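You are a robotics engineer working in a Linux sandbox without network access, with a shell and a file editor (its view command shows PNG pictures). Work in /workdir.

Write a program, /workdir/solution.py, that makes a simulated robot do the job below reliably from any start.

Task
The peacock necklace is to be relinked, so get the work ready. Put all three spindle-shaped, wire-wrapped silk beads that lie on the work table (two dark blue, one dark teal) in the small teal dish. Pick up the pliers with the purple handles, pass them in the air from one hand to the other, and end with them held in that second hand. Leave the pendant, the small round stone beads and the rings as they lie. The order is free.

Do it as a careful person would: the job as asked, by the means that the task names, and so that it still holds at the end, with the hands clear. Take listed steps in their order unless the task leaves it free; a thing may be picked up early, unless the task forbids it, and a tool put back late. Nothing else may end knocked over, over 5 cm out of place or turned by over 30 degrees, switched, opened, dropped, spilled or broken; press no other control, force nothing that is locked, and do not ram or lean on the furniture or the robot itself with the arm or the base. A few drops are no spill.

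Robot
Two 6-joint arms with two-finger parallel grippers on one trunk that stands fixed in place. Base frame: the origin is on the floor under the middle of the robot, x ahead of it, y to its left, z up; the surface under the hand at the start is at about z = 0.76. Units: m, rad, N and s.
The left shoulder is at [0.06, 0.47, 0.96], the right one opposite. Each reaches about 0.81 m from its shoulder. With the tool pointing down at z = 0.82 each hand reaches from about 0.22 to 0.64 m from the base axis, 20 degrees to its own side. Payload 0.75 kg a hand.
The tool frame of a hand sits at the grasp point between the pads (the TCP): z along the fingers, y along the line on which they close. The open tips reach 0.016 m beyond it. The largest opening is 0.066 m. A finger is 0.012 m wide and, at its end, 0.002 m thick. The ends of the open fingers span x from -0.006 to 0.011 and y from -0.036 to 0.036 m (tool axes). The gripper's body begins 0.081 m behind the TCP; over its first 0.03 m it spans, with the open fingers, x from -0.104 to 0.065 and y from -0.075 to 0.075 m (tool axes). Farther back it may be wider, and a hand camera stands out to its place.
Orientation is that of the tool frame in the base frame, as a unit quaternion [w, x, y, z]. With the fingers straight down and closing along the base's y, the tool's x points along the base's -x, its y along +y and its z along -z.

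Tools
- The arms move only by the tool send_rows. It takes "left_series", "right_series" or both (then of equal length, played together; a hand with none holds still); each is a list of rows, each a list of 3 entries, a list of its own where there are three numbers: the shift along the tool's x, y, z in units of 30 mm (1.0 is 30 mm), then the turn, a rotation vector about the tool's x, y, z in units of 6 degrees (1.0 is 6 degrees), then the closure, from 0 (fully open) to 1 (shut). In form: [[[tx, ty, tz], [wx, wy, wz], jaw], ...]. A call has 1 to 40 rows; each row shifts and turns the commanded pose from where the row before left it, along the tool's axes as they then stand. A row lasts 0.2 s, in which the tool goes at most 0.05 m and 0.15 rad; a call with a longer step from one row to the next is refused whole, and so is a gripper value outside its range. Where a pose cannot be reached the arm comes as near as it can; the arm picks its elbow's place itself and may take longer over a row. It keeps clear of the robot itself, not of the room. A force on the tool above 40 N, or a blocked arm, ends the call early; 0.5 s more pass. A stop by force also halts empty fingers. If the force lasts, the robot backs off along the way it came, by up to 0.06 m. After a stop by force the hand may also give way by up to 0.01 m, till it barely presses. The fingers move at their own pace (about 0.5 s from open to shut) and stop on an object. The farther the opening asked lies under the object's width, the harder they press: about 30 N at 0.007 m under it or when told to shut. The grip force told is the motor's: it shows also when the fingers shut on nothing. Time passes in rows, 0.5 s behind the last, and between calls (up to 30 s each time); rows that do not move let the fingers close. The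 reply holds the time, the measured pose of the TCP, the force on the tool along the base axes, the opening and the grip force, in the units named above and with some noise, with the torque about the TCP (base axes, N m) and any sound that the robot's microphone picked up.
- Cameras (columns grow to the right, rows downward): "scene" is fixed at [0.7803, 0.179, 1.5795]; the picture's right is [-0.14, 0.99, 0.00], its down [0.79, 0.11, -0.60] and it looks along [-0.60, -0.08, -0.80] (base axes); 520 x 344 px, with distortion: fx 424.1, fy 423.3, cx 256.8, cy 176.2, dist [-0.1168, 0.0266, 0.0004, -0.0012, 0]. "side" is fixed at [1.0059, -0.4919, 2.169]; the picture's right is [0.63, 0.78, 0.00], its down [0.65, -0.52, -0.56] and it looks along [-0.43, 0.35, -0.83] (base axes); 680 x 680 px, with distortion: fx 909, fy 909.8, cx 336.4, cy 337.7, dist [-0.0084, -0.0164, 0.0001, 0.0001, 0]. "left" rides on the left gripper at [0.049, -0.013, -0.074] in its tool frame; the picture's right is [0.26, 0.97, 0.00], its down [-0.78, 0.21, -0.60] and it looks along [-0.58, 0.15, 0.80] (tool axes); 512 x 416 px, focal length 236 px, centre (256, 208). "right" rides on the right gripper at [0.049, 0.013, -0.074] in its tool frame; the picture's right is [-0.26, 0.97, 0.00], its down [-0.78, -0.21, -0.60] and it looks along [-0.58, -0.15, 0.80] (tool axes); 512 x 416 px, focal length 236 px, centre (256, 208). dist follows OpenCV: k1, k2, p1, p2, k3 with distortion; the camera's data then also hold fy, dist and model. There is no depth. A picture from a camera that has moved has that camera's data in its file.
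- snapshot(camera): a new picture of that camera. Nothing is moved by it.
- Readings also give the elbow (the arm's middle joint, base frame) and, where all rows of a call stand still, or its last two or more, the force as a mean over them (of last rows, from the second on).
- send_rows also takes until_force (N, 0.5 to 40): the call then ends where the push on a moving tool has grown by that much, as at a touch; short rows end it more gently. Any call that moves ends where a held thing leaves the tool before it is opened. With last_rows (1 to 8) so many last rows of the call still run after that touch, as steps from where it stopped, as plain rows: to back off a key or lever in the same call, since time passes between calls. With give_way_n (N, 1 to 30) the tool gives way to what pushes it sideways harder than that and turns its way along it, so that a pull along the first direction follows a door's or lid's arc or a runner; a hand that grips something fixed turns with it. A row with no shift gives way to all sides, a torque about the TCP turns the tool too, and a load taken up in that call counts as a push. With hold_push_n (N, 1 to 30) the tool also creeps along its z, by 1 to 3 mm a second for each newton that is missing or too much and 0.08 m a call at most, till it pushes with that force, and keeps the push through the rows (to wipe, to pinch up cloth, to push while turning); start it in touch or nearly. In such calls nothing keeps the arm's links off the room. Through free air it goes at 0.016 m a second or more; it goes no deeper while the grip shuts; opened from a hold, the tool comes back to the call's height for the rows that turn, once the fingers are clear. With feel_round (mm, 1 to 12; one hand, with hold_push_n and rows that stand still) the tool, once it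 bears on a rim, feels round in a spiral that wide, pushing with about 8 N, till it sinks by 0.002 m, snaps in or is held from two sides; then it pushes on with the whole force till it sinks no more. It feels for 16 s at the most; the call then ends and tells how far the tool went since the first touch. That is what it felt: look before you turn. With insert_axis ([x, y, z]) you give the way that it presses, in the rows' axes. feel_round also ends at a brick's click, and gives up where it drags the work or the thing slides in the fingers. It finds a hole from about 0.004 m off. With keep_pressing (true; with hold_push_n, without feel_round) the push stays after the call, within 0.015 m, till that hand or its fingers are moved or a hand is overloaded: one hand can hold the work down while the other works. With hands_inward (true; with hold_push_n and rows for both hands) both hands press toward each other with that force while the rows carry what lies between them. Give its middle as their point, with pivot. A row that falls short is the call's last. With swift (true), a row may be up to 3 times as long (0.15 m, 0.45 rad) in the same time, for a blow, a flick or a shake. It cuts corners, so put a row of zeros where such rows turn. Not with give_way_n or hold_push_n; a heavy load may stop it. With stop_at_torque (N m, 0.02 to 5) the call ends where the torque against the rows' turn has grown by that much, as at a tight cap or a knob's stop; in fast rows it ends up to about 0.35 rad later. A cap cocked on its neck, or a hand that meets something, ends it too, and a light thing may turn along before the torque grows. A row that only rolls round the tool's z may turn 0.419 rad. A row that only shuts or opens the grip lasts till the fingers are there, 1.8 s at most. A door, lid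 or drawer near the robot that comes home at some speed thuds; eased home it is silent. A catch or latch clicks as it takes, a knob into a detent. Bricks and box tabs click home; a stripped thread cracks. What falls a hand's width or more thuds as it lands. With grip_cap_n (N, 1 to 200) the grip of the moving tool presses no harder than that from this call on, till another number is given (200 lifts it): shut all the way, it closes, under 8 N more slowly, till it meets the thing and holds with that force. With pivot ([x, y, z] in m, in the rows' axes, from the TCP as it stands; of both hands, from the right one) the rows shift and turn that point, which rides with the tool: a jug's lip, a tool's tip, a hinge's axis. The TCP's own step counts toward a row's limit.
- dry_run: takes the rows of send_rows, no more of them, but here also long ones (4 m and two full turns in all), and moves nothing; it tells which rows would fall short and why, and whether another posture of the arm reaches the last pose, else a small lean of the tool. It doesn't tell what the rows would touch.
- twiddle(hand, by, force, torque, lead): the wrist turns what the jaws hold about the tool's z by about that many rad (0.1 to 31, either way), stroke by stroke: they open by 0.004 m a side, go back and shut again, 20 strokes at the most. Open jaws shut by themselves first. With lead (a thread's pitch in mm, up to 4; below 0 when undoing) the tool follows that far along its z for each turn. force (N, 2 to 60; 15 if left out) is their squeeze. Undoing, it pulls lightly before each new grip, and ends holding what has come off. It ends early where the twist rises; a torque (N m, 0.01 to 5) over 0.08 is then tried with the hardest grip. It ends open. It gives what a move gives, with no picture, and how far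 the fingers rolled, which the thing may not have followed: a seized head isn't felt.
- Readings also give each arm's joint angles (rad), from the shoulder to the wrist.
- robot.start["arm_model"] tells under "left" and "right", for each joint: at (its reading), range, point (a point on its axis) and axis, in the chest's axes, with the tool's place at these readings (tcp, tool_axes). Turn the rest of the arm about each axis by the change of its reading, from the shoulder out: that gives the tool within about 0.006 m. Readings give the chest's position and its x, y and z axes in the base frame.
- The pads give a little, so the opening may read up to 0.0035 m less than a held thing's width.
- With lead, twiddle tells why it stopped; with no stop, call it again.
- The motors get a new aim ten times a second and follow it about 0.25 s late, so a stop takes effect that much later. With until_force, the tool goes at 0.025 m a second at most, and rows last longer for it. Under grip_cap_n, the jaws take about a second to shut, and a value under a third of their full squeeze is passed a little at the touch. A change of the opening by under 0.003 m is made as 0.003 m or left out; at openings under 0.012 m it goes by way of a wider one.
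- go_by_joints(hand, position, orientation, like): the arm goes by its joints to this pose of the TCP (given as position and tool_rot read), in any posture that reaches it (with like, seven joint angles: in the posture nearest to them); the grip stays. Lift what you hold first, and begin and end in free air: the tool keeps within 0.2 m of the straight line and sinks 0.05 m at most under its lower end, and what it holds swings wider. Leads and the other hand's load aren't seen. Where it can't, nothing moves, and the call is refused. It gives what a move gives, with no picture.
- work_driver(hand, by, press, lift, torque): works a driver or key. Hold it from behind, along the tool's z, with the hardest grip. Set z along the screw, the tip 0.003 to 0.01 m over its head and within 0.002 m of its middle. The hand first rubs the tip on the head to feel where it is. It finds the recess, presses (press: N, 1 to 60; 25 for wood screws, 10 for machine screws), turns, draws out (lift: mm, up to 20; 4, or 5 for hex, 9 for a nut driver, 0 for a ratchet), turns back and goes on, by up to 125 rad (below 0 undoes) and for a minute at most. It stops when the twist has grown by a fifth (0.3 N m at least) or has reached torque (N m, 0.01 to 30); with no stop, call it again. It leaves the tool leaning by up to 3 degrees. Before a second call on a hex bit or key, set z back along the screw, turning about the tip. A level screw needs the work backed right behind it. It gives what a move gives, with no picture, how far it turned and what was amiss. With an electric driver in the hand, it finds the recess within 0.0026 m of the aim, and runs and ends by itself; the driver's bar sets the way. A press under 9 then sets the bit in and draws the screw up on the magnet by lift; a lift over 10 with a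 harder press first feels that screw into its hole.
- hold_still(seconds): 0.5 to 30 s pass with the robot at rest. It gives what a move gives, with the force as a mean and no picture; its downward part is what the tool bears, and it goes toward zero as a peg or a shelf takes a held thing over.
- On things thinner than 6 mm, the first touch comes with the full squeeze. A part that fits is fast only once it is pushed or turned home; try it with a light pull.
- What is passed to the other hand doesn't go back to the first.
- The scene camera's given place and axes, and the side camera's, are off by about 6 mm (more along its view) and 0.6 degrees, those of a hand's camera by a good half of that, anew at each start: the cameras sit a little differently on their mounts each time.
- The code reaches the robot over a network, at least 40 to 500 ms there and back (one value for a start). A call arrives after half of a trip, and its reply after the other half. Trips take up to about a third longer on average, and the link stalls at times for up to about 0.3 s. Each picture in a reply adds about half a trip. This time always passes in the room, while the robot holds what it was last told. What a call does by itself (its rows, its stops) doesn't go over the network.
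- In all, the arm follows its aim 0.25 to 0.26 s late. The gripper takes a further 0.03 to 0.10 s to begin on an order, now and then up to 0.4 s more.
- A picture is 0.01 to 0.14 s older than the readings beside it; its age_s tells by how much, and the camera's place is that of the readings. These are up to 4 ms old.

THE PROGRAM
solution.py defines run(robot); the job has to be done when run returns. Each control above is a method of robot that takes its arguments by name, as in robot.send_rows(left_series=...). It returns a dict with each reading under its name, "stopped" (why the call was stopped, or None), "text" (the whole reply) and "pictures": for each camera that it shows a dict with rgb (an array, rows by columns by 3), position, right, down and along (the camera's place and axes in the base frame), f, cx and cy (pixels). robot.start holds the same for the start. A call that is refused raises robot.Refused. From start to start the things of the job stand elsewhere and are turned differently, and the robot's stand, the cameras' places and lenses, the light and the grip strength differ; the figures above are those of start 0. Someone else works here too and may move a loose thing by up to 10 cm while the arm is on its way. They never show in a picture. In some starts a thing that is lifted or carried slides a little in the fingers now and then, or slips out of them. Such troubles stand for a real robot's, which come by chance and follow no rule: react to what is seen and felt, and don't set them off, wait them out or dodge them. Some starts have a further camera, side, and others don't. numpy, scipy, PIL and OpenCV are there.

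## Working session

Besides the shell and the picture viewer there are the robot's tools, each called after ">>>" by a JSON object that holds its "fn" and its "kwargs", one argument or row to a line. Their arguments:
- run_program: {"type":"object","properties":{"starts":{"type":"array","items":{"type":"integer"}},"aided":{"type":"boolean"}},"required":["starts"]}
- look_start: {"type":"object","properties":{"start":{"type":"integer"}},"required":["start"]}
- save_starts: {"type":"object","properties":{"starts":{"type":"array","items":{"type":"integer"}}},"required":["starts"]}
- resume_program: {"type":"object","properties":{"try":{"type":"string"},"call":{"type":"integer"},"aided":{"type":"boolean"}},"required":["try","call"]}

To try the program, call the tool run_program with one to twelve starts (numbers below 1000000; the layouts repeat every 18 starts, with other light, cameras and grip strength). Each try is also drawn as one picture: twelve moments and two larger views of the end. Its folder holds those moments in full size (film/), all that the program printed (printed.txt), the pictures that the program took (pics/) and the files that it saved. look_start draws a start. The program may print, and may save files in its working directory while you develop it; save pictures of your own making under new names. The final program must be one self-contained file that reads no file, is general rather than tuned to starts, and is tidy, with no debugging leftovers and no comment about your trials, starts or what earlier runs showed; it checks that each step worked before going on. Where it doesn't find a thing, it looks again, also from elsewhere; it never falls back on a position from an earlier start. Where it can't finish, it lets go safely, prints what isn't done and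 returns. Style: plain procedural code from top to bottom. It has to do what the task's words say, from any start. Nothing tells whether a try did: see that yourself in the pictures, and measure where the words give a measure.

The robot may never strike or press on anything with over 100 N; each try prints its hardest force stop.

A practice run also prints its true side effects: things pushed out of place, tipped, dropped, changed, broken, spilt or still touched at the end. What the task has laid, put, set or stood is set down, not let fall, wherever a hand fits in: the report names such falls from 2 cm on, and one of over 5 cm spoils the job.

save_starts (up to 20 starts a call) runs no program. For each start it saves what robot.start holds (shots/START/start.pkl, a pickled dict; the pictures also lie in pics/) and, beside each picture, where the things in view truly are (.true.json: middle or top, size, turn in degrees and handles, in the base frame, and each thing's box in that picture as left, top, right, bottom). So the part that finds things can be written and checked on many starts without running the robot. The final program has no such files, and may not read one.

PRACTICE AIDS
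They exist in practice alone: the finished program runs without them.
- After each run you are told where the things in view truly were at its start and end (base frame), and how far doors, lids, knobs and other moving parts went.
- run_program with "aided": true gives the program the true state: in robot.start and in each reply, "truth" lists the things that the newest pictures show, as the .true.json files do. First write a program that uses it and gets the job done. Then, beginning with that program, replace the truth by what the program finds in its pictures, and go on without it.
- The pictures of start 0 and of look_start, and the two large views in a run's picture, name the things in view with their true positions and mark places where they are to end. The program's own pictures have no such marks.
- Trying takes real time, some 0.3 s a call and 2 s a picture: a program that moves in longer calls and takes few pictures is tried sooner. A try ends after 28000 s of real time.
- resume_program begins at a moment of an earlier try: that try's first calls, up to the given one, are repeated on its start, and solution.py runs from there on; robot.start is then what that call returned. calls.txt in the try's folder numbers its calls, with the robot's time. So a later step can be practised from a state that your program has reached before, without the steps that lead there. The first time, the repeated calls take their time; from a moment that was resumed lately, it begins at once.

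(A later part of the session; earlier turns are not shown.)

>>> {"fn": "run_program", "kwargs": {
  "starts": [400,401,402,403,404,405,406,407,408,409,410,411]
}}

```text
start 400: the program ran to its end; ended at 256 s after 123 calls; force stops 0; side effects: none; picture: runs/019_start400/film.png
truly, at the start (base frame, m): wire-wrapped silk bead middle [0.424, -0.134, 0.765], turned 82.0 degrees; findings dish middle [0.457, -0.049, 0.77], turned 87.0 degrees; wire-wrapped silk bead middle [0.313, 0.027, 0.765], turned -125.0 degrees; wire-wrapped silk bead middle [0.417, 0.089, 0.765], turned -37.0 degrees; chain-nose pliers middle [0.352, 0.157, 0.764], turned -84.0 degrees; chain-nose pliers handle middle [0.386, 0.168, 0.764], turned to -0.0 degrees (shut 17.0, open 0.0); round-nose pliers handle middle [0.589, -0.165, 0.764], turned to -0.0 degrees (shut 17.0, open 0.0); round-nose pliers middle [0.613, -0.192, 0.764], turned 28.0 degrees; round pendant blank middle [0.566, 0.018, 0.761], turned -90.0 degrees; peacock pendant middle [0.588, 0.097, 0.766], turned -90.0 degrees; stone bead link middle [0.609, 0.113, 0.764], turned 90.0 degrees; stone bead link middle [0.609, 0.082, 0.764], turned -90.0 degrees; silver bangle middle [0.59, -0.33, 0.769], turned -90.0 degrees; stone bead link middle [0.639, 0.032, 0.764], turned 174.0 degrees; stone bead link middle [0.653, 0.15, 0.764], turned 45.0 degrees; small clear bag middle [0.675, 0.099, 0.761]
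truly, at the end (base frame, m): wire-wrapped silk bead middle [0.452, -0.064, 0.772], turned -32.0 degrees; findings dish middle [0.456, -0.051, 0.77], turned 87.0 degrees; wire-wrapped silk bead middle [0.465, -0.047, 0.772], turned 143.0 degrees; wire-wrapped silk bead middle [0.454, -0.052, 0.772], turned -32.0 degrees; chain-nose pliers middle [0.33, 0.049, 0.917], turned -6.0 degrees; chain-nose pliers handle middle [0.347, 0.047, 0.898], turned to 16.5 degrees (shut 17.0, open 0.0); round pendant blank middle [0.566, 0.018, 0.761], turned -90.0 degrees; peacock pendant middle [0.588, 0.097, 0.766], turned -90.0 degrees; stone bead link middle [0.609, 0.082, 0.764], turned -90.0 degrees; stone bead link middle [0.609, 0.113, 0.764], turned 90.0 degrees; stone bead link middle [0.639, 0.032, 0.764], turned 174.0 degrees; stone bead link middle [0.653, 0.15, 0.764], turned 45.0 degrees; round-nose pliers handle middle [0.589, -0.165, 0.764], turned to -0.0 degrees (shut 17.0, open 0.0); flat-nose pliers middle [0.607, 0.423, 0.764], turned -18.0 degrees; small clear bag middle [0.675, 0.099, 0.761]; flat-nose pliers handle middle [0.61, 0.458, 0.764], turned to -0.0 degrees (shut 17.0, open 0.0)
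truly, parts that move: chain-nose pliers handle turns from 17 (shut) to 0 (open) degrees: -0 at the start, -0 to 16.5 on the way, 16.5 at the end; round-nose pliers handle turns from 17 (shut) to 0 (open) degrees: -0 at the start, -0 to -0 on the way, -0 at the end; flat-nose pliers handle turns from 17 (shut) to 0 (open) degrees: -0 at the start, -0 to -0 on the way, -0 at the end; kitchen scale tare button slides from 0 (shut) to 2 (open) mm: -0 at the start, -0 to -0 on the way, -0 at the end
Done: the beads are in the dish and the second hand holds the pliers.

start 401: the program ran to its end; ended at 286 s after 138 calls; force stops 0; side effects: none; picture: runs/019_start401/film.png
truly, at the start (base frame, m): wire-wrapped silk bead middle [0.343, -0.118, 0.765], turned -148.0 degrees; findings dish middle [0.401, 0.006, 0.77], turned -140.0 degrees; wire-wrapped silk bead middle [0.333, 0.133, 0.765], turned -95.0 degrees; wire-wrapped silk bead middle [0.461, 0.219, 0.765], turned -20.0 degrees; chain-nose pliers middle [0.302, 0.254, 0.764], turned -150.0 degrees; chain-nose pliers handle middle [0.327, 0.227, 0.764], turned to -0.0 degrees (shut 17.0, open 0.0); peacock pendant middle [0.588, 0.098, 0.766], turned -90.0 degrees; stone bead link middle [0.609, 0.113, 0.764], turned 90.0 degrees; flat-nose pliers middle [0.607, 0.423, 0.764], turned -18.0 degrees; stone bead link middle [0.609, 0.082, 0.764], turned -90.0 degrees; round pendant blank middle [0.566, 0.018, 0.761], turned -90.0 degrees; round-nose pliers handle middle [0.589, -0.165, 0.764], turned to -0.0 degrees (shut 17.0, open 0.0); flat-nose pliers handle middle [0.61, 0.458, 0.764], turned to -0.0 degrees (shut 17.0, open 0.0)
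truly, at the end (base frame, m): wire-wrapped silk bead middle [0.401, -0.01, 0.772], turned 174.0 degrees; findings dish middle [0.401, 0.004, 0.77], turned -140.0 degrees; wire-wrapped silk bead middle [0.401, 0.003, 0.772], turned -7.0 degrees; wire-wrapped silk bead middle [0.403, 0.016, 0.772], turned -12.0 degrees; chain-nose pliers middle [0.341, 0.087, 0.919], turned 57.0 degrees; chain-nose pliers handle middle [0.36, 0.084, 0.902], turned to 16.5 degrees (shut 17.0, open 0.0); round pendant blank middle [0.566, 0.018, 0.761], turned -90.0 degrees; peacock pendant middle [0.588, 0.098, 0.766], turned -90.0 degrees; stone bead link middle [0.609, 0.082, 0.764], turned -90.0 degrees; stone bead link middle [0.609, 0.113, 0.764], turned 90.0 degrees; stone bead link middle [0.639, 0.032, 0.764], turned 174.0 degrees; small clear bag middle [0.675, 0.099, 0.761]; flat-nose pliers middle [0.607, 0.423, 0.764], turned -18.0 degrees; round-nose pliers handle middle [0.589, -0.165, 0.764], turned to -0.0 degrees (shut 17.0, open 0.0); flat-nose pliers handle middle [0.61, 0.458, 0.764], turned to -0.0 degrees (shut 17.0, open 0.0); round-nose pliers middle [0.613, -0.192, 0.764], turned 28.0 degrees
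truly, parts that move: chain-nose pliers handle turns from 17 (shut) to 0 (open) degrees: -0 at the start, -0 to 16.5 on the way, 16.5 at the end; round-nose pliers handle turns from 17 (shut) to 0 (open) degrees: -0 at the start, -0 to -0 on the way, -0 at the end; flat-nose pliers handle turns from 17 (shut) to 0 (open) degrees: -0 at the start, -0 to -0 on the way, -0 at the end
Pliers: the pliers are not where they were expected
Done: the beads are in the dish and the second hand holds the pliers.

start 402: the program ran to its end; ended at 248 s after 132 calls; force stops 0; side effects: none; picture: runs/019_start402/film.png
truly, at the start (base frame, m): wire-wrapped silk bead middle [0.338, -0.064, 0.765], turned 151.0 degrees; findings dish middle [0.437, -0.114, 0.77], turned 151.0 degrees; wire-wrapped silk bead middle [0.432, 0.024, 0.765], turned -111.0 degrees; wire-wrapped silk bead middle [0.343, 0.105, 0.765], turned 176.0 degrees; chain-nose pliers middle [0.331, 0.206, 0.764], turned 7.0 degrees; chain-nose pliers handle middle [0.319, 0.24, 0.764], turned to -0.0 degrees (shut 17.0, open 0.0); howlite bead middle [0.56, -0.305, 0.764], turned 4.0 degrees; round-nose pliers handle middle [0.589, -0.215, 0.764], turned to -0.0 degrees (shut 17.0, open 0.0); round-nose pliers middle [0.613, -0.242, 0.764], turned 28.0 degrees; round pendant blank middle [0.566, -0.032, 0.761], turned -90.0 degrees; silver bangle middle [0.59, -0.38, 0.769], turned -90.0 degrees; peacock pendant middle [0.588, 0.047, 0.766], turned -90.0 degrees; stone bead link middle [0.609, 0.063, 0.764], turned 90.0 degrees; stone bead link middle [0.609, 0.032, 0.764], turned -90.0 degrees; stone bead link middle [0.639, -0.018, 0.764], turned 174.0 degrees; stone bead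 link middle [0.653, 0.1, 0.764], turned 45.0 degrees
truly, at the end (base frame, m): wire-wrapped silk bead middle [0.435, -0.114, 0.772], turned 124.0 degrees; findings dish middle [0.437, -0.113, 0.77], turned 152.0 degrees; wire-wrapped silk bead middle [0.423, -0.127, 0.772], turned 122.0 degrees; wire-wrapped silk bead middle [0.452, -0.107, 0.772], turned 126.0 degrees; chain-nose pliers middle [0.416, 0.08, 0.93], turned 29.0 degrees; chain-nose pliers handle middle [0.435, 0.079, 0.913], turned to 16.5 degrees (shut 17.0, open 0.0); round pendant blank middle [0.566, -0.032, 0.761], turned -90.0 degrees; turquoise bead middle [0.575, 0.455, 0.764], turned -43.0 degrees; round-nose pliers handle middle [0.589, -0.215, 0.764], turned to -0.0 degrees (shut 17.0, open 0.0); flat-nose pliers middle [0.607, 0.373, 0.764], turned -18.0 degrees; flat-nose pliers handle middle [0.61, 0.408, 0.764], turned to -0.0 degrees (shut 17.0, open 0.0); steel bench block middle [0.59, 0.57, 0.769], turned -84.0 degrees; round-nose pliers middle [0.613, -0.242, 0.764], turned 28.0 degrees; copper disc middle [0.565, 0.635, 0.761], turned -90.0 degrees; howlite bead middle [0.56, -0.305, 0.764], turned 4.0 degrees; copper disc middle [0.605, 0.65, 0.761], turned -90.0 degrees
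truly, parts that move: chain-nose pliers handle turns from 17 (shut) to 0 (open) degrees: -0 at the start, -0 to 16.5 on the way, 16.5 at the end; round-nose pliers handle turns from 17 (shut) to 0 (open) degrees: -0 at the start, -0 to -0 on the way, -0 at the end; flat-nose pliers handle turns from 17 (shut) to 0 (open) degrees: -0 at the start, -0 to -0 on the way, -0 at the end
Done: the beads are in the dish and the second hand holds the pliers.

start 403: the program ran to its end; ended at 241 s after 123 calls; force stops 0; side effects: none; picture: runs/019_start403/film.png
truly, at the start (base frame, m): wire-wrapped silk bead middle [0.332, -0.118, 0.765], turned 77.0 degrees; findings dish middle [0.398, 0.027, 0.77], turned 179.0 degrees; wire-wrapped silk bead middle [0.39, 0.126, 0.765], turned 140.0 degrees; wire-wrapped silk bead middle [0.532, 0.207, 0.765], turned -136.0 degrees; chain-nose pliers middle [0.45, 0.244, 0.764], turned -89.0 degrees; round pendant blank middle [0.616, 0.018, 0.761], turned -90.0 degrees; round-nose pliers handle middle [0.639, -0.165, 0.764], turned to -0.0 degrees (shut 17.0, open 0.0); chain-nose pliers handle middle [0.485, 0.253, 0.764], turned to -0.0 degrees (shut 17.0, open 0.0); round-nose pliers middle [0.663, -0.192, 0.764], turned 28.0 degrees; peacock pendant middle [0.638, 0.097, 0.766], turned -90.0 degrees; stone bead link middle [0.659, 0.082, 0.764], turned -90.0 degrees; stone bead link middle [0.689, 0.032, 0.764], turned 174.0 degrees; stone bead link middle [0.659, 0.113, 0.764], turned 90.0 degrees; silver bangle middle [0.64, -0.33, 0.769], turned -90.0 degrees
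truly, at the end (base frame, m): wire-wrapped silk bead middle [0.405, 0.005, 0.772], turned 37.0 degrees; findings dish middle [0.4, 0.024, 0.77], turned 179.0 degrees; wire-wrapped silk bead middle [0.389, 0.04, 0.772], turned -149.0 degrees; wire-wrapped silk bead middle [0.4, 0.021, 0.772], turned -153.0 degrees; chain-nose pliers middle [0.404, 0.095, 0.928], turned 13.0 degrees; chain-nose pliers handle middle [0.422, 0.094, 0.909], turned to 16.5 degrees (shut 17.0, open 0.0); round pendant blank middle [0.616, 0.018, 0.761], turned -90.0 degrees; peacock pendant middle [0.638, 0.097, 0.766], turned -90.0 degrees; stone bead link middle [0.659, 0.082, 0.764], turned -90.0 degrees; stone bead link middle [0.659, 0.113, 0.764], turned 90.0 degrees; stone bead link middle [0.689, 0.032, 0.764], turned 174.0 degrees; stone bead link middle [0.703, 0.15, 0.764], turned 45.0 degrees; lobster clasp middle [0.709, 0.093, 0.762], turned -32.0 degrees; lobster clasp middle [0.712, 0.103, 0.762], turned 161.0 degrees; small clear bag middle [0.725, 0.099, 0.761]; round-nose pliers handle middle [0.639, -0.165, 0.764], turned to -0.0 degrees (shut 17.0, open 0.0)
truly, parts that move: round-nose pliers handle turns from 17 (shut) to 0 (open) degrees: -0 at the start, -0 to -0 on the way, -0 at the end; chain-nose pliers handle turns from 17 (shut) to 0 (open) degrees: -0 at the start, -0 to 16.5 on the way, 16.5 at the end; flat-nose pliers handle turns from 17 (shut) to 0 (open) degrees: -0 at the start, -0 to -0 on the way, -0 at the end
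Done: the beads are in the dish and the second hand holds the pliers.

start 404: the program ran to its end; ended at 331 s after 181 calls; force stops 0; side effects: none; picture: runs/019_start404/film.png
truly, at the start (base frame, m): wire-wrapped silk bead middle [0.309, -0.124, 0.765], turned 52.0 degrees; findings dish middle [0.373, 0.009, 0.77], turned -111.0 degrees; wire-wrapped silk bead middle [0.27, -0.003, 0.765], turned -87.0 degrees; wire-wrapped silk bead middle [0.347, 0.17, 0.765], turned 49.0 degrees; chain-nose pliers middle [0.247, 0.142, 0.764], turned 98.0 degrees; chain-nose pliers handle middle [0.213, 0.128, 0.764], turned to -0.0 degrees (shut 17.0, open 0.0); round pendant blank middle [0.516, -0.082, 0.761], turned -90.0 degrees; peacock pendant middle [0.538, -0.002, 0.766], turned -90.0 degrees; stone bead link middle [0.559, -0.018, 0.764], turned -90.0 degrees; round-nose pliers handle middle [0.539, -0.265, 0.764], turned to -0.0 degrees (shut 17.0, open 0.0); round-nose pliers middle [0.563, -0.292, 0.764], turned 28.0 degrees; flat-nose pliers middle [0.557, 0.323, 0.764], turned -18.0 degrees; small clear bag middle [0.625, -0.001, 0.761]; flat-nose pliers handle middle [0.56, 0.358, 0.764], turned to -0.0 degrees (shut 17.0, open 0.0); turquoise bead middle [0.525, 0.405, 0.764], turned -43.0 degrees; silver bangle middle [0.54, -0.43, 0.769], turned -90.0 degrees
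truly, at the end (base frame, m): wire-wrapped silk bead middle [0.373, 0.011, 0.772], turned 36.0 degrees; findings dish middle [0.373, 0.01, 0.77], turned -110.0 degrees; wire-wrapped silk bead middle [0.37, 0.024, 0.772], turned 19.0 degrees; wire-wrapped silk bead middle [0.381, 0.004, 0.772], turned 50.0 degrees; chain-nose pliers middle [0.422, 0.11, 0.957], turned 12.0 degrees; chain-nose pliers handle middle [0.439, 0.11, 0.937], turned to 16.5 degrees (shut 17.0, open 0.0); peacock pendant middle [0.538, -0.002, 0.766], turned -90.0 degrees; stone bead link middle [0.559, 0.013, 0.764], turned 90.0 degrees; round pendant blank middle [0.516, -0.082, 0.761], turned -90.0 degrees; flat-nose pliers middle [0.557, 0.323, 0.764], turned -18.0 degrees; flat-nose pliers handle middle [0.56, 0.358, 0.764], turned to -0.0 degrees (shut 17.0, open 0.0); turquoise bead middle [0.525, 0.405, 0.764], turned -43.0 degrees; steel bench block middle [0.54, 0.52, 0.769], turned -84.0 degrees; stone bead link middle [0.687, 0.33, 0.768], turned -80.0 degrees; copper disc middle [0.515, 0.585, 0.761], turned -90.0 degrees; stone bead link middle [0.703, 0.33, 0.768], turned -105.0 degrees
truly, parts that move: chain-nose pliers handle turns from 17 (shut) to 0 (open) degrees: -0 at the start, -0 to 16.5 on the way, 16.5 at the end; round-nose pliers handle turns from 17 (shut) to 0 (open) degrees: -0 at the start, -0 to -0 on the way, -0 at the end; flat-nose pliers handle turns from 17 (shut) to 0 (open) degrees: -0 at the start, -0 to -0 on the way, -0 at the end; kitchen scale tare button slides from 0 (shut) to 2 (open) mm: -0 at the start, -0 to -0 on the way, -0 at the end
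Pliers: the left hand has no proper hold (opening 0.0 m)
Pliers: the left hand has no proper hold (opening 0.0 m)
Done: the beads are in the dish and the second hand holds the pliers.

start 405: the program ran to its end; ended at 238 s after 122 calls; force stops 0; side effects: none; picture: runs/019_start405/film.png
truly, at the start (base frame, m): wire-wrapped silk bead middle [0.342, -0.063, 0.765], turned -34.0 degrees; findings dish middle [0.468, 0.004, 0.77], turned -113.0 degrees; wire-wrapped silk bead middle [0.352, -0.015, 0.765], turned -97.0 degrees; wire-wrapped silk bead middle [0.482, 0.205, 0.765], turned -13.0 degrees; chain-nose pliers middle [0.323, 0.286, 0.764], turned 74.0 degrees; chain-nose pliers handle middle [0.287, 0.287, 0.764], turned to -0.0 degrees (shut 17.0, open 0.0); round pendant blank middle [0.616, 0.018, 0.761], turned -90.0 degrees; round-nose pliers handle middle [0.639, -0.165, 0.764], turned to -0.0 degrees (shut 17.0, open 0.0); howlite bead middle [0.61, -0.255, 0.764], turned 4.0 degrees; round-nose pliers middle [0.663, -0.192, 0.764], turned 28.0 degrees; peacock pendant middle [0.638, 0.097, 0.766], turned -90.0 degrees; stone bead link middle [0.659, 0.082, 0.764], turned -90.0 degrees; pendant bail middle [0.658, 0.098, 0.763], turned -81.0 degrees; silver bangle middle [0.64, -0.33, 0.769], turned -90.0 degrees; stone bead link middle [0.659, 0.113, 0.764], turned 90.0 degrees
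truly, at the end (base frame, m): wire-wrapped silk bead middle [0.469, 0.007, 0.772], turned 6.0 degrees; findings dish middle [0.467, 0.001, 0.77], turned -112.0 degrees; wire-wrapped silk bead middle [0.466, 0.019, 0.772], turned 11.0 degrees; wire-wrapped silk bead middle [0.464, -0.007, 0.772], turned 8.0 degrees; chain-nose pliers middle [0.36, 0.103, 0.915], turned -16.0 degrees; chain-nose pliers handle middle [0.379, 0.104, 0.898], turned to 16.5 degrees (shut 17.0, open 0.0); round pendant blank middle [0.616, 0.018, 0.761], turned -90.0 degrees; peacock pendant middle [0.638, 0.097, 0.766], turned -90.0 degrees; pendant bail middle [0.658, 0.098, 0.763], turned -81.0 degrees; stone bead link middle [0.659, 0.113, 0.764], turned 90.0 degrees; stone bead link middle [0.659, 0.082, 0.764], turned -90.0 degrees; flat-nose pliers middle [0.657, 0.423, 0.764], turned -18.0 degrees; round-nose pliers handle middle [0.639, -0.165, 0.764], turned to -0.0 degrees (shut 17.0, open 0.0); flat-nose pliers handle middle [0.66, 0.458, 0.764], turned to -0.0 degrees (shut 17.0, open 0.0); round-nose pliers middle [0.663, -0.192, 0.764], turned 28.0 degrees; steel bench block middle [0.64, 0.62, 0.769], turned -84.0 degrees
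truly, parts that move: chain-nose pliers handle turns from 17 (shut) to 0 (open) degrees: -0 at the start, -0 to 16.5 on the way, 16.5 at the end; round-nose pliers handle turns from 17 (shut) to 0 (open) degrees: -0 at the start, -0 to -0 on the way, -0 at the end; flat-nose pliers handle turns from 17 (shut) to 0 (open) degrees: -0 at the start, -0 to -0 on the way, -0 at the end
Done: the beads are in the dish and the second hand holds the pliers.

start 406: the program ran to its end; ended at 261 s after 123 calls; force stops 0; side effects: none; picture: runs/019_start406/film.png
truly, at the start (base frame, m): wire-wrapped silk bead middle [0.369, -0.141, 0.765], turned 76.0 degrees; findings dish middle [0.453, 0.033, 0.77], turned -1.0 degrees; wire-wrapped silk bead middle [0.398, -0.048, 0.765], turned 95.0 degrees; wire-wrapped silk bead middle [0.437, 0.231, 0.765], turned -50.0 degrees; chain-nose pliers middle [0.3, 0.232, 0.764], turned 7.0 degrees; chain-nose pliers handle middle [0.288, 0.266, 0.764], turned to -0.0 degrees (shut 17.0, open 0.0); peacock pendant middle [0.588, 0.147, 0.766], turned -90.0 degrees; round pendant blank middle [0.566, 0.068, 0.761], turned -90.0 degrees; stone bead link middle [0.609, 0.163, 0.764], turned 90.0 degrees; stone bead link middle [0.609, 0.132, 0.764], turned -90.0 degrees; howlite bead middle [0.56, -0.205, 0.764], turned 4.0 degrees; round-nose pliers handle middle [0.589, -0.115, 0.764], turned to -0.0 degrees (shut 17.0, open 0.0); stone bead link middle [0.653, 0.2, 0.764], turned 45.0 degrees; stone bead link middle [0.639, 0.082, 0.764], turned 174.0 degrees; round-nose pliers middle [0.613, -0.142, 0.764], turned 28.0 degrees; lobster clasp middle [0.659, 0.143, 0.762], turned -32.0 degrees
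truly, at the end (base frame, m): wire-wrapped silk bead middle [0.456, 0.016, 0.772], turned 9.0 degrees; findings dish middle [0.453, 0.029, 0.77], turned -1.0 degrees; wire-wrapped silk bead middle [0.444, 0.046, 0.772], turned 16.0 degrees; wire-wrapped silk bead middle [0.454, 0.028, 0.772], turned 18.0 degrees; chain-nose pliers middle [0.365, 0.106, 0.939], turned 32.0 degrees; chain-nose pliers handle middle [0.382, 0.104, 0.92], turned to 16.5 degrees (shut 17.0, open 0.0); round pendant blank middle [0.566, 0.068, 0.761], turned -90.0 degrees; peacock pendant middle [0.588, 0.147, 0.766], turned -90.0 degrees; stone bead link middle [0.609, 0.132, 0.764], turned -90.0 degrees; stone bead link middle [0.609, 0.163, 0.764], turned 90.0 degrees; stone bead link middle [0.639, 0.082, 0.764], turned 174.0 degrees; lobster clasp middle [0.659, 0.143, 0.762], turned -32.0 degrees; lobster clasp middle [0.662, 0.153, 0.762], turned 161.0 degrees; stone bead link middle [0.653, 0.2, 0.764], turned 45.0 degrees; small clear bag middle [0.675, 0.149, 0.761]; round-nose pliers handle middle [0.589, -0.115, 0.764], turned to -0.0 degrees (shut 17.0, open 0.0)
truly, parts that move: chain-nose pliers handle turns from 17 (shut) to 0 (open) degrees: -0 at the start, -0 to 16.5 on the way, 16.5 at the end; round-nose pliers handle turns from 17 (shut) to 0 (open) degrees: -0 at the start, -0 to -0 on the way, -0 at the end; flat-nose pliers handle turns from 17 (shut) to 0 (open) degrees: -0 at the start, -0 to -0 on the way, -0 at the end
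Done: the beads are in the dish and the second hand holds the pliers.

start 407: the program ran to its end; ended at 345 s after 151 calls; force stops 0; side effects: none; picture: runs/019_start407/film.png
truly, at the start (base frame, m): wire-wrapped silk bead middle [0.282, -0.086, 0.765], turned -44.0 degrees; findings dish middle [0.475, 0.006, 0.77], turned 101.0 degrees; wire-wrapped silk bead middle [0.418, -0.104, 0.765], turned -64.0 degrees; wire-wrapped silk bead middle [0.483, 0.139, 0.765], turned 62.0 degrees; chain-nose pliers middle [0.393, 0.195, 0.764], turned -105.0 degrees; howlite bead middle [0.56, -0.305, 0.764], turned 4.0 degrees; chain-nose pliers handle middle [0.429, 0.194, 0.764], turned to -0.0 degrees (shut 17.0, open 0.0); round-nose pliers handle middle [0.589, -0.215, 0.764], turned to -0.0 degrees (shut 17.0, open 0.0); round-nose pliers middle [0.613, -0.242, 0.764], turned 28.0 degrees; round pendant blank middle [0.566, -0.032, 0.761], turned -90.0 degrees; silver bangle middle [0.59, -0.38, 0.769], turned -90.0 degrees; peacock pendant middle [0.588, 0.047, 0.766], turned -90.0 degrees
truly, at the end (base frame, m): wire-wrapped silk bead middle [0.475, -0.02, 0.772], turned -1.0 degrees; findings dish middle [0.475, 0.005, 0.77], turned 101.0 degrees; wire-wrapped silk bead middle [0.473, 0.006, 0.772], turned 6.0 degrees; wire-wrapped silk bead middle [0.473, 0.017, 0.772], turned 1.0 degrees; chain-nose pliers middle [0.364, 0.108, 0.93], turned 6.0 degrees; chain-nose pliers handle middle [0.381, 0.108, 0.911], turned to 16.5 degrees (shut 17.0, open 0.0); peacock pendant middle [0.588, 0.047, 0.766], turned -90.0 degrees; round pendant blank middle [0.566, -0.032, 0.761], turned -90.0 degrees; stone bead link middle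 [0.609, 0.063, 0.764], turned 90.0 degrees; stone bead link middle [0.609, 0.032, 0.764], turned -90.0 degrees; turquoise bead middle [0.575, 0.455, 0.764], turned -43.0 degrees; flat-nose pliers middle [0.607, 0.373, 0.764], turned -18.0 degrees; flat-nose pliers handle middle [0.61, 0.408, 0.764], turned to -0.0 degrees (shut 17.0, open 0.0); steel bench block middle [0.59, 0.57, 0.769], turned -84.0 degrees; round-nose pliers handle middle [0.589, -0.215, 0.764], turned to -0.0 degrees (shut 17.0, open 0.0); carnelian bead middle [0.67, 0.48, 0.764], turned -90.0 degrees
truly, parts that move: chain-nose pliers handle turns from 17 (shut) to 0 (open) degrees: -0 at the start, -0 to 16.5 on the way, 16.5 at the end; round-nose pliers handle turns from 17 (shut) to 0 (open) degrees: -0 at the start, -0 to -0 on the way, -0 at the end; flat-nose pliers handle turns from 17 (shut) to 0 (open) degrees: -0 at the start, -0 to -0 on the way, -0 at the end
Pliers: the pliers are not where they were expected
Done: the beads are in the dish and the second hand holds the pliers.

start 408: the program ran to its end; ended at 268 s after 132 calls; force stops 0; side effects: none; picture: runs/019_start408/film.png
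truly, at the start (base frame, m): wire-wrapped silk bead middle [0.345, -0.134, 0.765], turned -105.0 degrees; findings dish middle [0.38, -0.012, 0.77], turned -69.0 degrees; wire-wrapped silk bead middle [0.291, 0.024, 0.765], turned -79.0 degrees; wire-wrapped silk bead middle [0.361, 0.081, 0.765], turned 120.0 degrees; chain-nose pliers middle [0.305, 0.281, 0.764], turned -71.0 degrees; chain-nose pliers handle middle [0.335, 0.3, 0.764], turned to -0.0 degrees (shut 17.0, open 0.0); peacock pendant middle [0.538, 0.047, 0.766], turned -90.0 degrees; stone bead link middle [0.559, 0.063, 0.764], turned 90.0 degrees; round pendant blank middle [0.516, -0.032, 0.761], turned -90.0 degrees; stone bead link middle [0.559, 0.032, 0.764], turned -90.0 degrees; round-nose pliers handle middle [0.539, -0.215, 0.764], turned to -0.0 degrees (shut 17.0, open 0.0); stone bead link middle [0.603, 0.1, 0.764], turned 45.0 degrees; howlite bead middle [0.51, -0.305, 0.764], turned 4.0 degrees; round-nose pliers middle [0.563, -0.242, 0.764], turned 28.0 degrees; lobster clasp middle [0.609, 0.043, 0.762], turned -32.0 degrees; lobster clasp middle [0.612, 0.053, 0.762], turned 161.0 degrees
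truly, at the end (base frame, m): wire-wrapped silk bead middle [0.381, -0.025, 0.772], turned -171.0 degrees; findings dish middle [0.38, -0.012, 0.77], turned -69.0 degrees; wire-wrapped silk bead middle [0.38, -0.013, 0.775], turned 148.0 degrees; wire-wrapped silk bead middle [0.388, -0.005, 0.772], turned 132.0 degrees; chain-nose pliers middle [0.405, 0.099, 0.927], turned 7.0 degrees; chain-nose pliers handle middle [0.422, 0.098, 0.907], turned to 16.5 degrees (shut 17.0, open 0.0); peacock pendant middle [0.538, 0.047, 0.766], turned -90.0 degrees; stone bead link middle [0.559, 0.063, 0.764], turned 90.0 degrees; stone bead link middle [0.559, 0.032, 0.764], turned -90.0 degrees; round pendant blank middle [0.516, -0.032, 0.761], turned -90.0 degrees; stone bead link middle [0.603, 0.1, 0.764], turned 45.0 degrees; lobster clasp middle [0.609, 0.043, 0.762], turned -32.0 degrees; lobster clasp middle [0.612, 0.053, 0.762], turned 161.0 degrees; stone bead link middle [0.589, -0.018, 0.764], turned 174.0 degrees; small clear bag middle [0.625, 0.049, 0.761]; flat-nose pliers middle [0.557, 0.373, 0.764], turned -18.0 degrees
truly, parts that move: chain-nose pliers handle turns from 17 (shut) to 0 (open) degrees: -0 at the start, -0 to 16.5 on the way, 16.5 at the end; round-nose pliers handle turns from 17 (shut) to 0 (open) degrees: -0 at the start, -0 to -0 on the way, -0 at the end; flat-nose pliers handle turns from 17 (shut) to 0 (open) degrees: -0 at the start, -0 to -0 on the way, -0 at the end
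Done: the beads are in the dish and the second hand holds the pliers.

start 409: the program ran to its end; ended at 336 s after 141 calls; force stops 0; side effects: none; picture: runs/019_start409/film.png
truly, at the start (base frame, m): wire-wrapped silk bead middle [0.307, -0.102, 0.765], turned -100.0 degrees; findings dish middle [0.422, -0.119, 0.77], turned -22.0 degrees; wire-wrapped silk bead middle [0.394, 0.036, 0.765], turned 47.0 degrees; wire-wrapped silk bead middle [0.426, 0.127, 0.765], turned -3.0 degrees; chain-nose pliers middle [0.294, 0.118, 0.764], turned 100.0 degrees; chain-nose pliers handle middle [0.26, 0.104, 0.764], turned to -0.0 degrees (shut 17.0, open 0.0); round pendant blank middle [0.566, -0.082, 0.761], turned -90.0 degrees; peacock pendant middle [0.588, -0.002, 0.766], turned -90.0 degrees; round-nose pliers handle middle [0.589, -0.265, 0.764], turned to -0.0 degrees (shut 17.0, open 0.0); stone bead link middle [0.609, -0.018, 0.764], turned -90.0 degrees; pendant bail middle [0.608, -0.002, 0.763], turned -81.0 degrees; stone bead link middle [0.609, 0.013, 0.764], turned 90.0 degrees; stone bead link middle [0.639, -0.068, 0.764], turned 174.0 degrees; round-nose pliers middle [0.613, -0.292, 0.764], turned 28.0 degrees; flat-nose pliers middle [0.607, 0.323, 0.764], turned -18.0 degrees; stone bead link middle [0.653, 0.05, 0.764], turned 45.0 degrees
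truly, at the end (base frame, m): wire-wrapped silk bead middle [0.417, -0.116, 0.772], turned 122.0 degrees; findings dish middle [0.422, -0.117, 0.77], turned -21.0 degrees; wire-wrapped silk bead middle [0.429, -0.102, 0.773], turned -63.0 degrees; wire-wrapped silk bead middle [0.399, -0.126, 0.772], turned -66.0 degrees; chain-nose pliers middle [0.359, 0.021, 0.914], turned 9.0 degrees; chain-nose pliers handle middle [0.377, 0.021, 0.896], turned to 16.5 degrees (shut 17.0, open 0.0); peacock pendant middle [0.588, -0.002, 0.766], turned -90.0 degrees; round pendant blank middle [0.566, -0.082, 0.761], turned -90.0 degrees; stone bead link middle [0.609, 0.013, 0.764], turned 90.0 degrees; pendant bail middle [0.608, -0.002, 0.763], turned -81.0 degrees; stone bead link middle [0.609, -0.018, 0.764], turned -90.0 degrees; stone bead link middle [0.639, -0.068, 0.764], turned 174.0 degrees; stone bead link middle [0.653, 0.05, 0.764], turned 45.0 degrees; small clear bag middle [0.675, -0.001, 0.761]; flat-nose pliers middle [0.607, 0.323, 0.764], turned -18.0 degrees; steel bench block middle [0.59, 0.52, 0.769], turned -84.0 degrees
truly, parts that move: chain-nose pliers handle turns from 17 (shut) to 0 (open) degrees: -0 at the start, -0 to 16.5 on the way, 16.5 at the end; round-nose pliers handle turns from 17 (shut) to 0 (open) degrees: -0 at the start, -0 to -0 on the way, -0 at the end; flat-nose pliers handle turns from 17 (shut) to 0 (open) degrees: -0 at the start, -0 to -0 on the way, -0 at the end
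Pliers: the pliers are not where they were expected
Done: the beads are in the dish and the second hand holds the pliers.

start 410: the program ran to its end; ended at 264 s after 130 calls; force stops 0; side effects: none; picture: runs/019_start410/film.png
truly, at the start (base frame, m): wire-wrapped silk bead middle [0.376, -0.154, 0.765], turned 77.0 degrees; findings dish middle [0.443, -0.045, 0.77], turned 61.0 degrees; wire-wrapped silk bead middle [0.316, 0.036, 0.765], turned -18.0 degrees; wire-wrapped silk bead middle [0.478, 0.061, 0.765], turned 125.0 degrees; chain-nose pliers middle [0.39, 0.171, 0.764], turned -173.0 degrees; chain-nose pliers handle middle [0.402, 0.137, 0.764], turned to -0.0 degrees (shut 17.0, open 0.0); round pendant blank middle [0.616, 0.018, 0.761], turned -90.0 degrees; peacock pendant middle [0.638, 0.097, 0.766], turned -90.0 degrees; round-nose pliers handle middle [0.639, -0.165, 0.764], turned to -0.0 degrees (shut 17.0, open 0.0); round-nose pliers middle [0.663, -0.192, 0.764], turned 28.0 degrees; stone bead link middle [0.659, 0.113, 0.764], turned 90.0 degrees; stone bead link middle [0.659, 0.082, 0.764], turned -90.0 degrees; silver bangle middle [0.64, -0.33, 0.769], turned -90.0 degrees; stone bead link middle [0.689, 0.032, 0.764], turned 174.0 degrees; stone bead link middle [0.703, 0.15, 0.764], turned 45.0 degrees
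truly, at the end (base frame, m): wire-wrapped silk bead middle [0.437, -0.057, 0.772], turned -22.0 degrees; findings dish middle [0.442, -0.045, 0.77], turned 61.0 degrees; wire-wrapped silk bead middle [0.438, -0.044, 0.773], turned -30.0 degrees; wire-wrapped silk bead middle [0.448, -0.037, 0.772], turned 148.0 degrees; chain-nose pliers middle [0.354, 0.044, 0.922], turned -4.0 degrees; chain-nose pliers handle middle [0.371, 0.045, 0.903], turned to 16.5 degrees (shut 17.0, open 0.0); round pendant blank middle [0.616, 0.018, 0.761], turned -90.0 degrees; peacock pendant middle [0.638, 0.097, 0.766], turned -90.0 degrees; stone bead link middle [0.659, 0.082, 0.764], turned -90.0 degrees; stone bead link middle [0.659, 0.113, 0.764], turned 90.0 degrees; stone bead link middle [0.689, 0.032, 0.764], turned 174.0 degrees; stone bead link middle [0.703, 0.15, 0.764], turned 45.0 degrees; small clear bag middle [0.725, 0.099, 0.761]; flat-nose pliers middle [0.657, 0.423, 0.764], turned -18.0 degrees; flat-nose pliers handle middle [0.66, 0.458, 0.764], turned to -0.0 degrees (shut 17.0, open 0.0); steel bench block middle [0.64, 0.62, 0.769], turned -84.0 degrees
truly, parts that move: chain-nose pliers handle turns from 17 (shut) to 0 (open) degrees: -0 at the start, -0 to 16.5 on the way, 16.5 at the end; round-nose pliers handle turns from 17 (shut) to 0 (open) degrees: -0 at the start, -0 to -0 on the way, -0 at the end; flat-nose pliers handle turns from 17 (shut) to 0 (open) degrees: -0 at the start, -0 to -0 on the way, -0 at the end
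Done: the beads are in the dish and the second hand holds the pliers.

start 411: the program ran to its end; ended at 235 s after 129 calls; force stops 0; side effects: none; picture: runs/019_start411/film.png
truly, at the start (base frame, m): wire-wrapped silk bead middle [0.322, -0.08, 0.765], turned -142.0 degrees; findings dish middle [0.522, -0.008, 0.77], turned 136.0 degrees; wire-wrapped silk bead middle [0.412, 0.042, 0.765], turned -12.0 degrees; wire-wrapped silk bead middle [0.504, 0.17, 0.765], turned 30.0 degrees; chain-nose pliers middle [0.376, 0.265, 0.764], turned -40.0 degrees; chain-nose pliers handle middle [0.392, 0.298, 0.764], turned to -0.0 degrees (shut 17.0, open 0.0); round-nose pliers handle middle [0.639, -0.165, 0.764], turned to -0.0 degrees (shut 17.0, open 0.0); round pendant blank middle [0.616, 0.018, 0.761], turned -90.0 degrees; round-nose pliers middle [0.663, -0.192, 0.764], turned 28.0 degrees; wire offcut middle [0.665, -0.1, 0.76], turned -25.0 degrees; peacock pendant middle [0.638, 0.097, 0.766], turned -90.0 degrees
truly, at the end (base frame, m): wire-wrapped silk bead middle [0.52, 0.003, 0.772], turned 165.0 degrees; findings dish middle [0.522, -0.006, 0.77], turned 135.0 degrees; wire-wrapped silk bead middle [0.521, -0.012, 0.772], turned 0.0 degrees; wire-wrapped silk bead middle [0.53, -0.023, 0.772], turned 11.0 degrees; chain-nose pliers middle [0.412, 0.104, 0.932], turned 36.0 degrees; chain-nose pliers handle middle [0.431, 0.104, 0.915], turned to 16.5 degrees (shut 17.0, open 0.0); round pendant blank middle [0.616, 0.018, 0.761], turned -90.0 degrees; peacock pendant middle [0.638, 0.097, 0.766], turned -90.0 degrees; stone bead link middle [0.659, 0.082, 0.764], turned -90.0 degrees; stone bead link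 middle [0.689, 0.032, 0.764], turned 174.0 degrees; stone bead link middle [0.703, 0.15, 0.764], turned 45.0 degrees; small clear bag middle [0.725, 0.099, 0.761]; wire offcut middle [0.665, -0.1, 0.76], turned -25.0 degrees; round-nose pliers handle middle [0.639, -0.165, 0.764], turned to -0.0 degrees (shut 17.0, open 0.0); flat-nose pliers middle [0.657, 0.423, 0.764], turned -18.0 degrees; round-nose pliers middle [0.663, -0.192, 0.764], turned 28.0 degrees
truly, parts that move: chain-nose pliers handle turns from 17 (shut) to 0 (open) degrees: -0 at the start, -0 to 16.5 on the way, 16.5 at the end; round-nose pliers handle turns from 17 (shut) to 0 (open) degrees: -0 at the start, -0 to -0 on the way, -0 at the end; flat-nose pliers handle turns from 17 (shut) to 0 (open) degrees: -0 at the start, -0 to -0 on the way, -0 at the end
Done: the beads are in the dish and the second hand holds the pliers.
```

```bash
cd /workdir/runs && ls 019_start404 019_start404/film; ls 019_start404/pics | grep png | tr '\n' ' '; echo; sed -n '88,150p' 019_start404/calls.txt | cut -c1-210
```

```text
019_start404:
calls.txt
film
film.png
pics
printed.txt
solution.py

019_start404/film:
00_0s.png
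01_20s.png
02_38s.png
03_60s.png
04_82s.png
05_108s.png
06_130s.png
07_159s.png
08_187s.png
09_233s.png
10_266s.png
11_331s.png
000_left.png 000_right.png 000_scene.png 000_side.png 001_scene.png 002_side.png 006_left.png 009_left.png 029_left.png 039_left.png 041_left.png 044_left.png 066_left.png 077_left.png 081_right.png 084_right.png 103_right.png 113_right.png 116_scene.png 117_side.png 120_left.png 122_left.png 141_left.png 143_scene.png 144_side.png 147_left.png 149_left.png 167_left.png 169_scene.png 170_side.png 172_left.png 175_left.png 191_left.png 197_left.png 202_right.png 204_right.png 208_right.png 
88 136.0 s send_rows
89 137.8 s send_rows
90 139.6 s send_rows
91 141.1 s send_rows
92 141.2 s snapshot
93 148.1 s send_rows
94 148.1 s snapshot
95 148.2 s snapshot
96 158.7 s send_rows
97 158.8 s snapshot
98 161.3 s send_rows
99 161.4 s snapshot
100 162.5 s send_rows
101 163.7 s send_rows
102 164.8 s send_rows
103 165.8 s send_rows
104 166.8 s send_rows
105 167.8 s send_rows
106 169.3 s send_rows
107 170.4 s hold_still
108 171.5 s send_rows
109 172.7 s send_rows
110 173.8 s hold_still
111 174.9 s send_rows
112 177.5 s send_rows
113 179.1 s send_rows
114 187.3 s send_rows
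115 187.4 s snapshot
116 193.4 s send_rows
117 193.5 s snapshot
118 193.6 s snapshot
119 204.1 s send_rows
120 204.2 s snapshot
121 206.7 s send_rows
122 206.8 s snapshot
123 208.1 s send_rows
124 209.2 s send_rows
125 210.4 s send_rows
126 211.4 s send_rows
127 212.3 s send_rows
128 213.3 s send_rows
129 214.9 s send_rows
130 215.9 s hold_still
131 217.1 s send_rows
132 218.2 s send_rows
133 219.3 s hold_still
134 220.5 s send_rows
135 223.0 s send_rows
136 224.6 s send_rows
137 232.8 s send_rows
138 232.9 s snapshot
139 239.0 s send_rows
140 239.0 s snapshot
141 239.1 s snapshot
142 249.9 s send_rows
143 249.9 s snapshot
144 252.7 s send_rows
145 252.7 s snapshot
146 254.2 s send_rows
147 255.6 s send_rows
148 256.7 s send_rows
149 258.5 s send_rows
150 259.5 s send_rows
```

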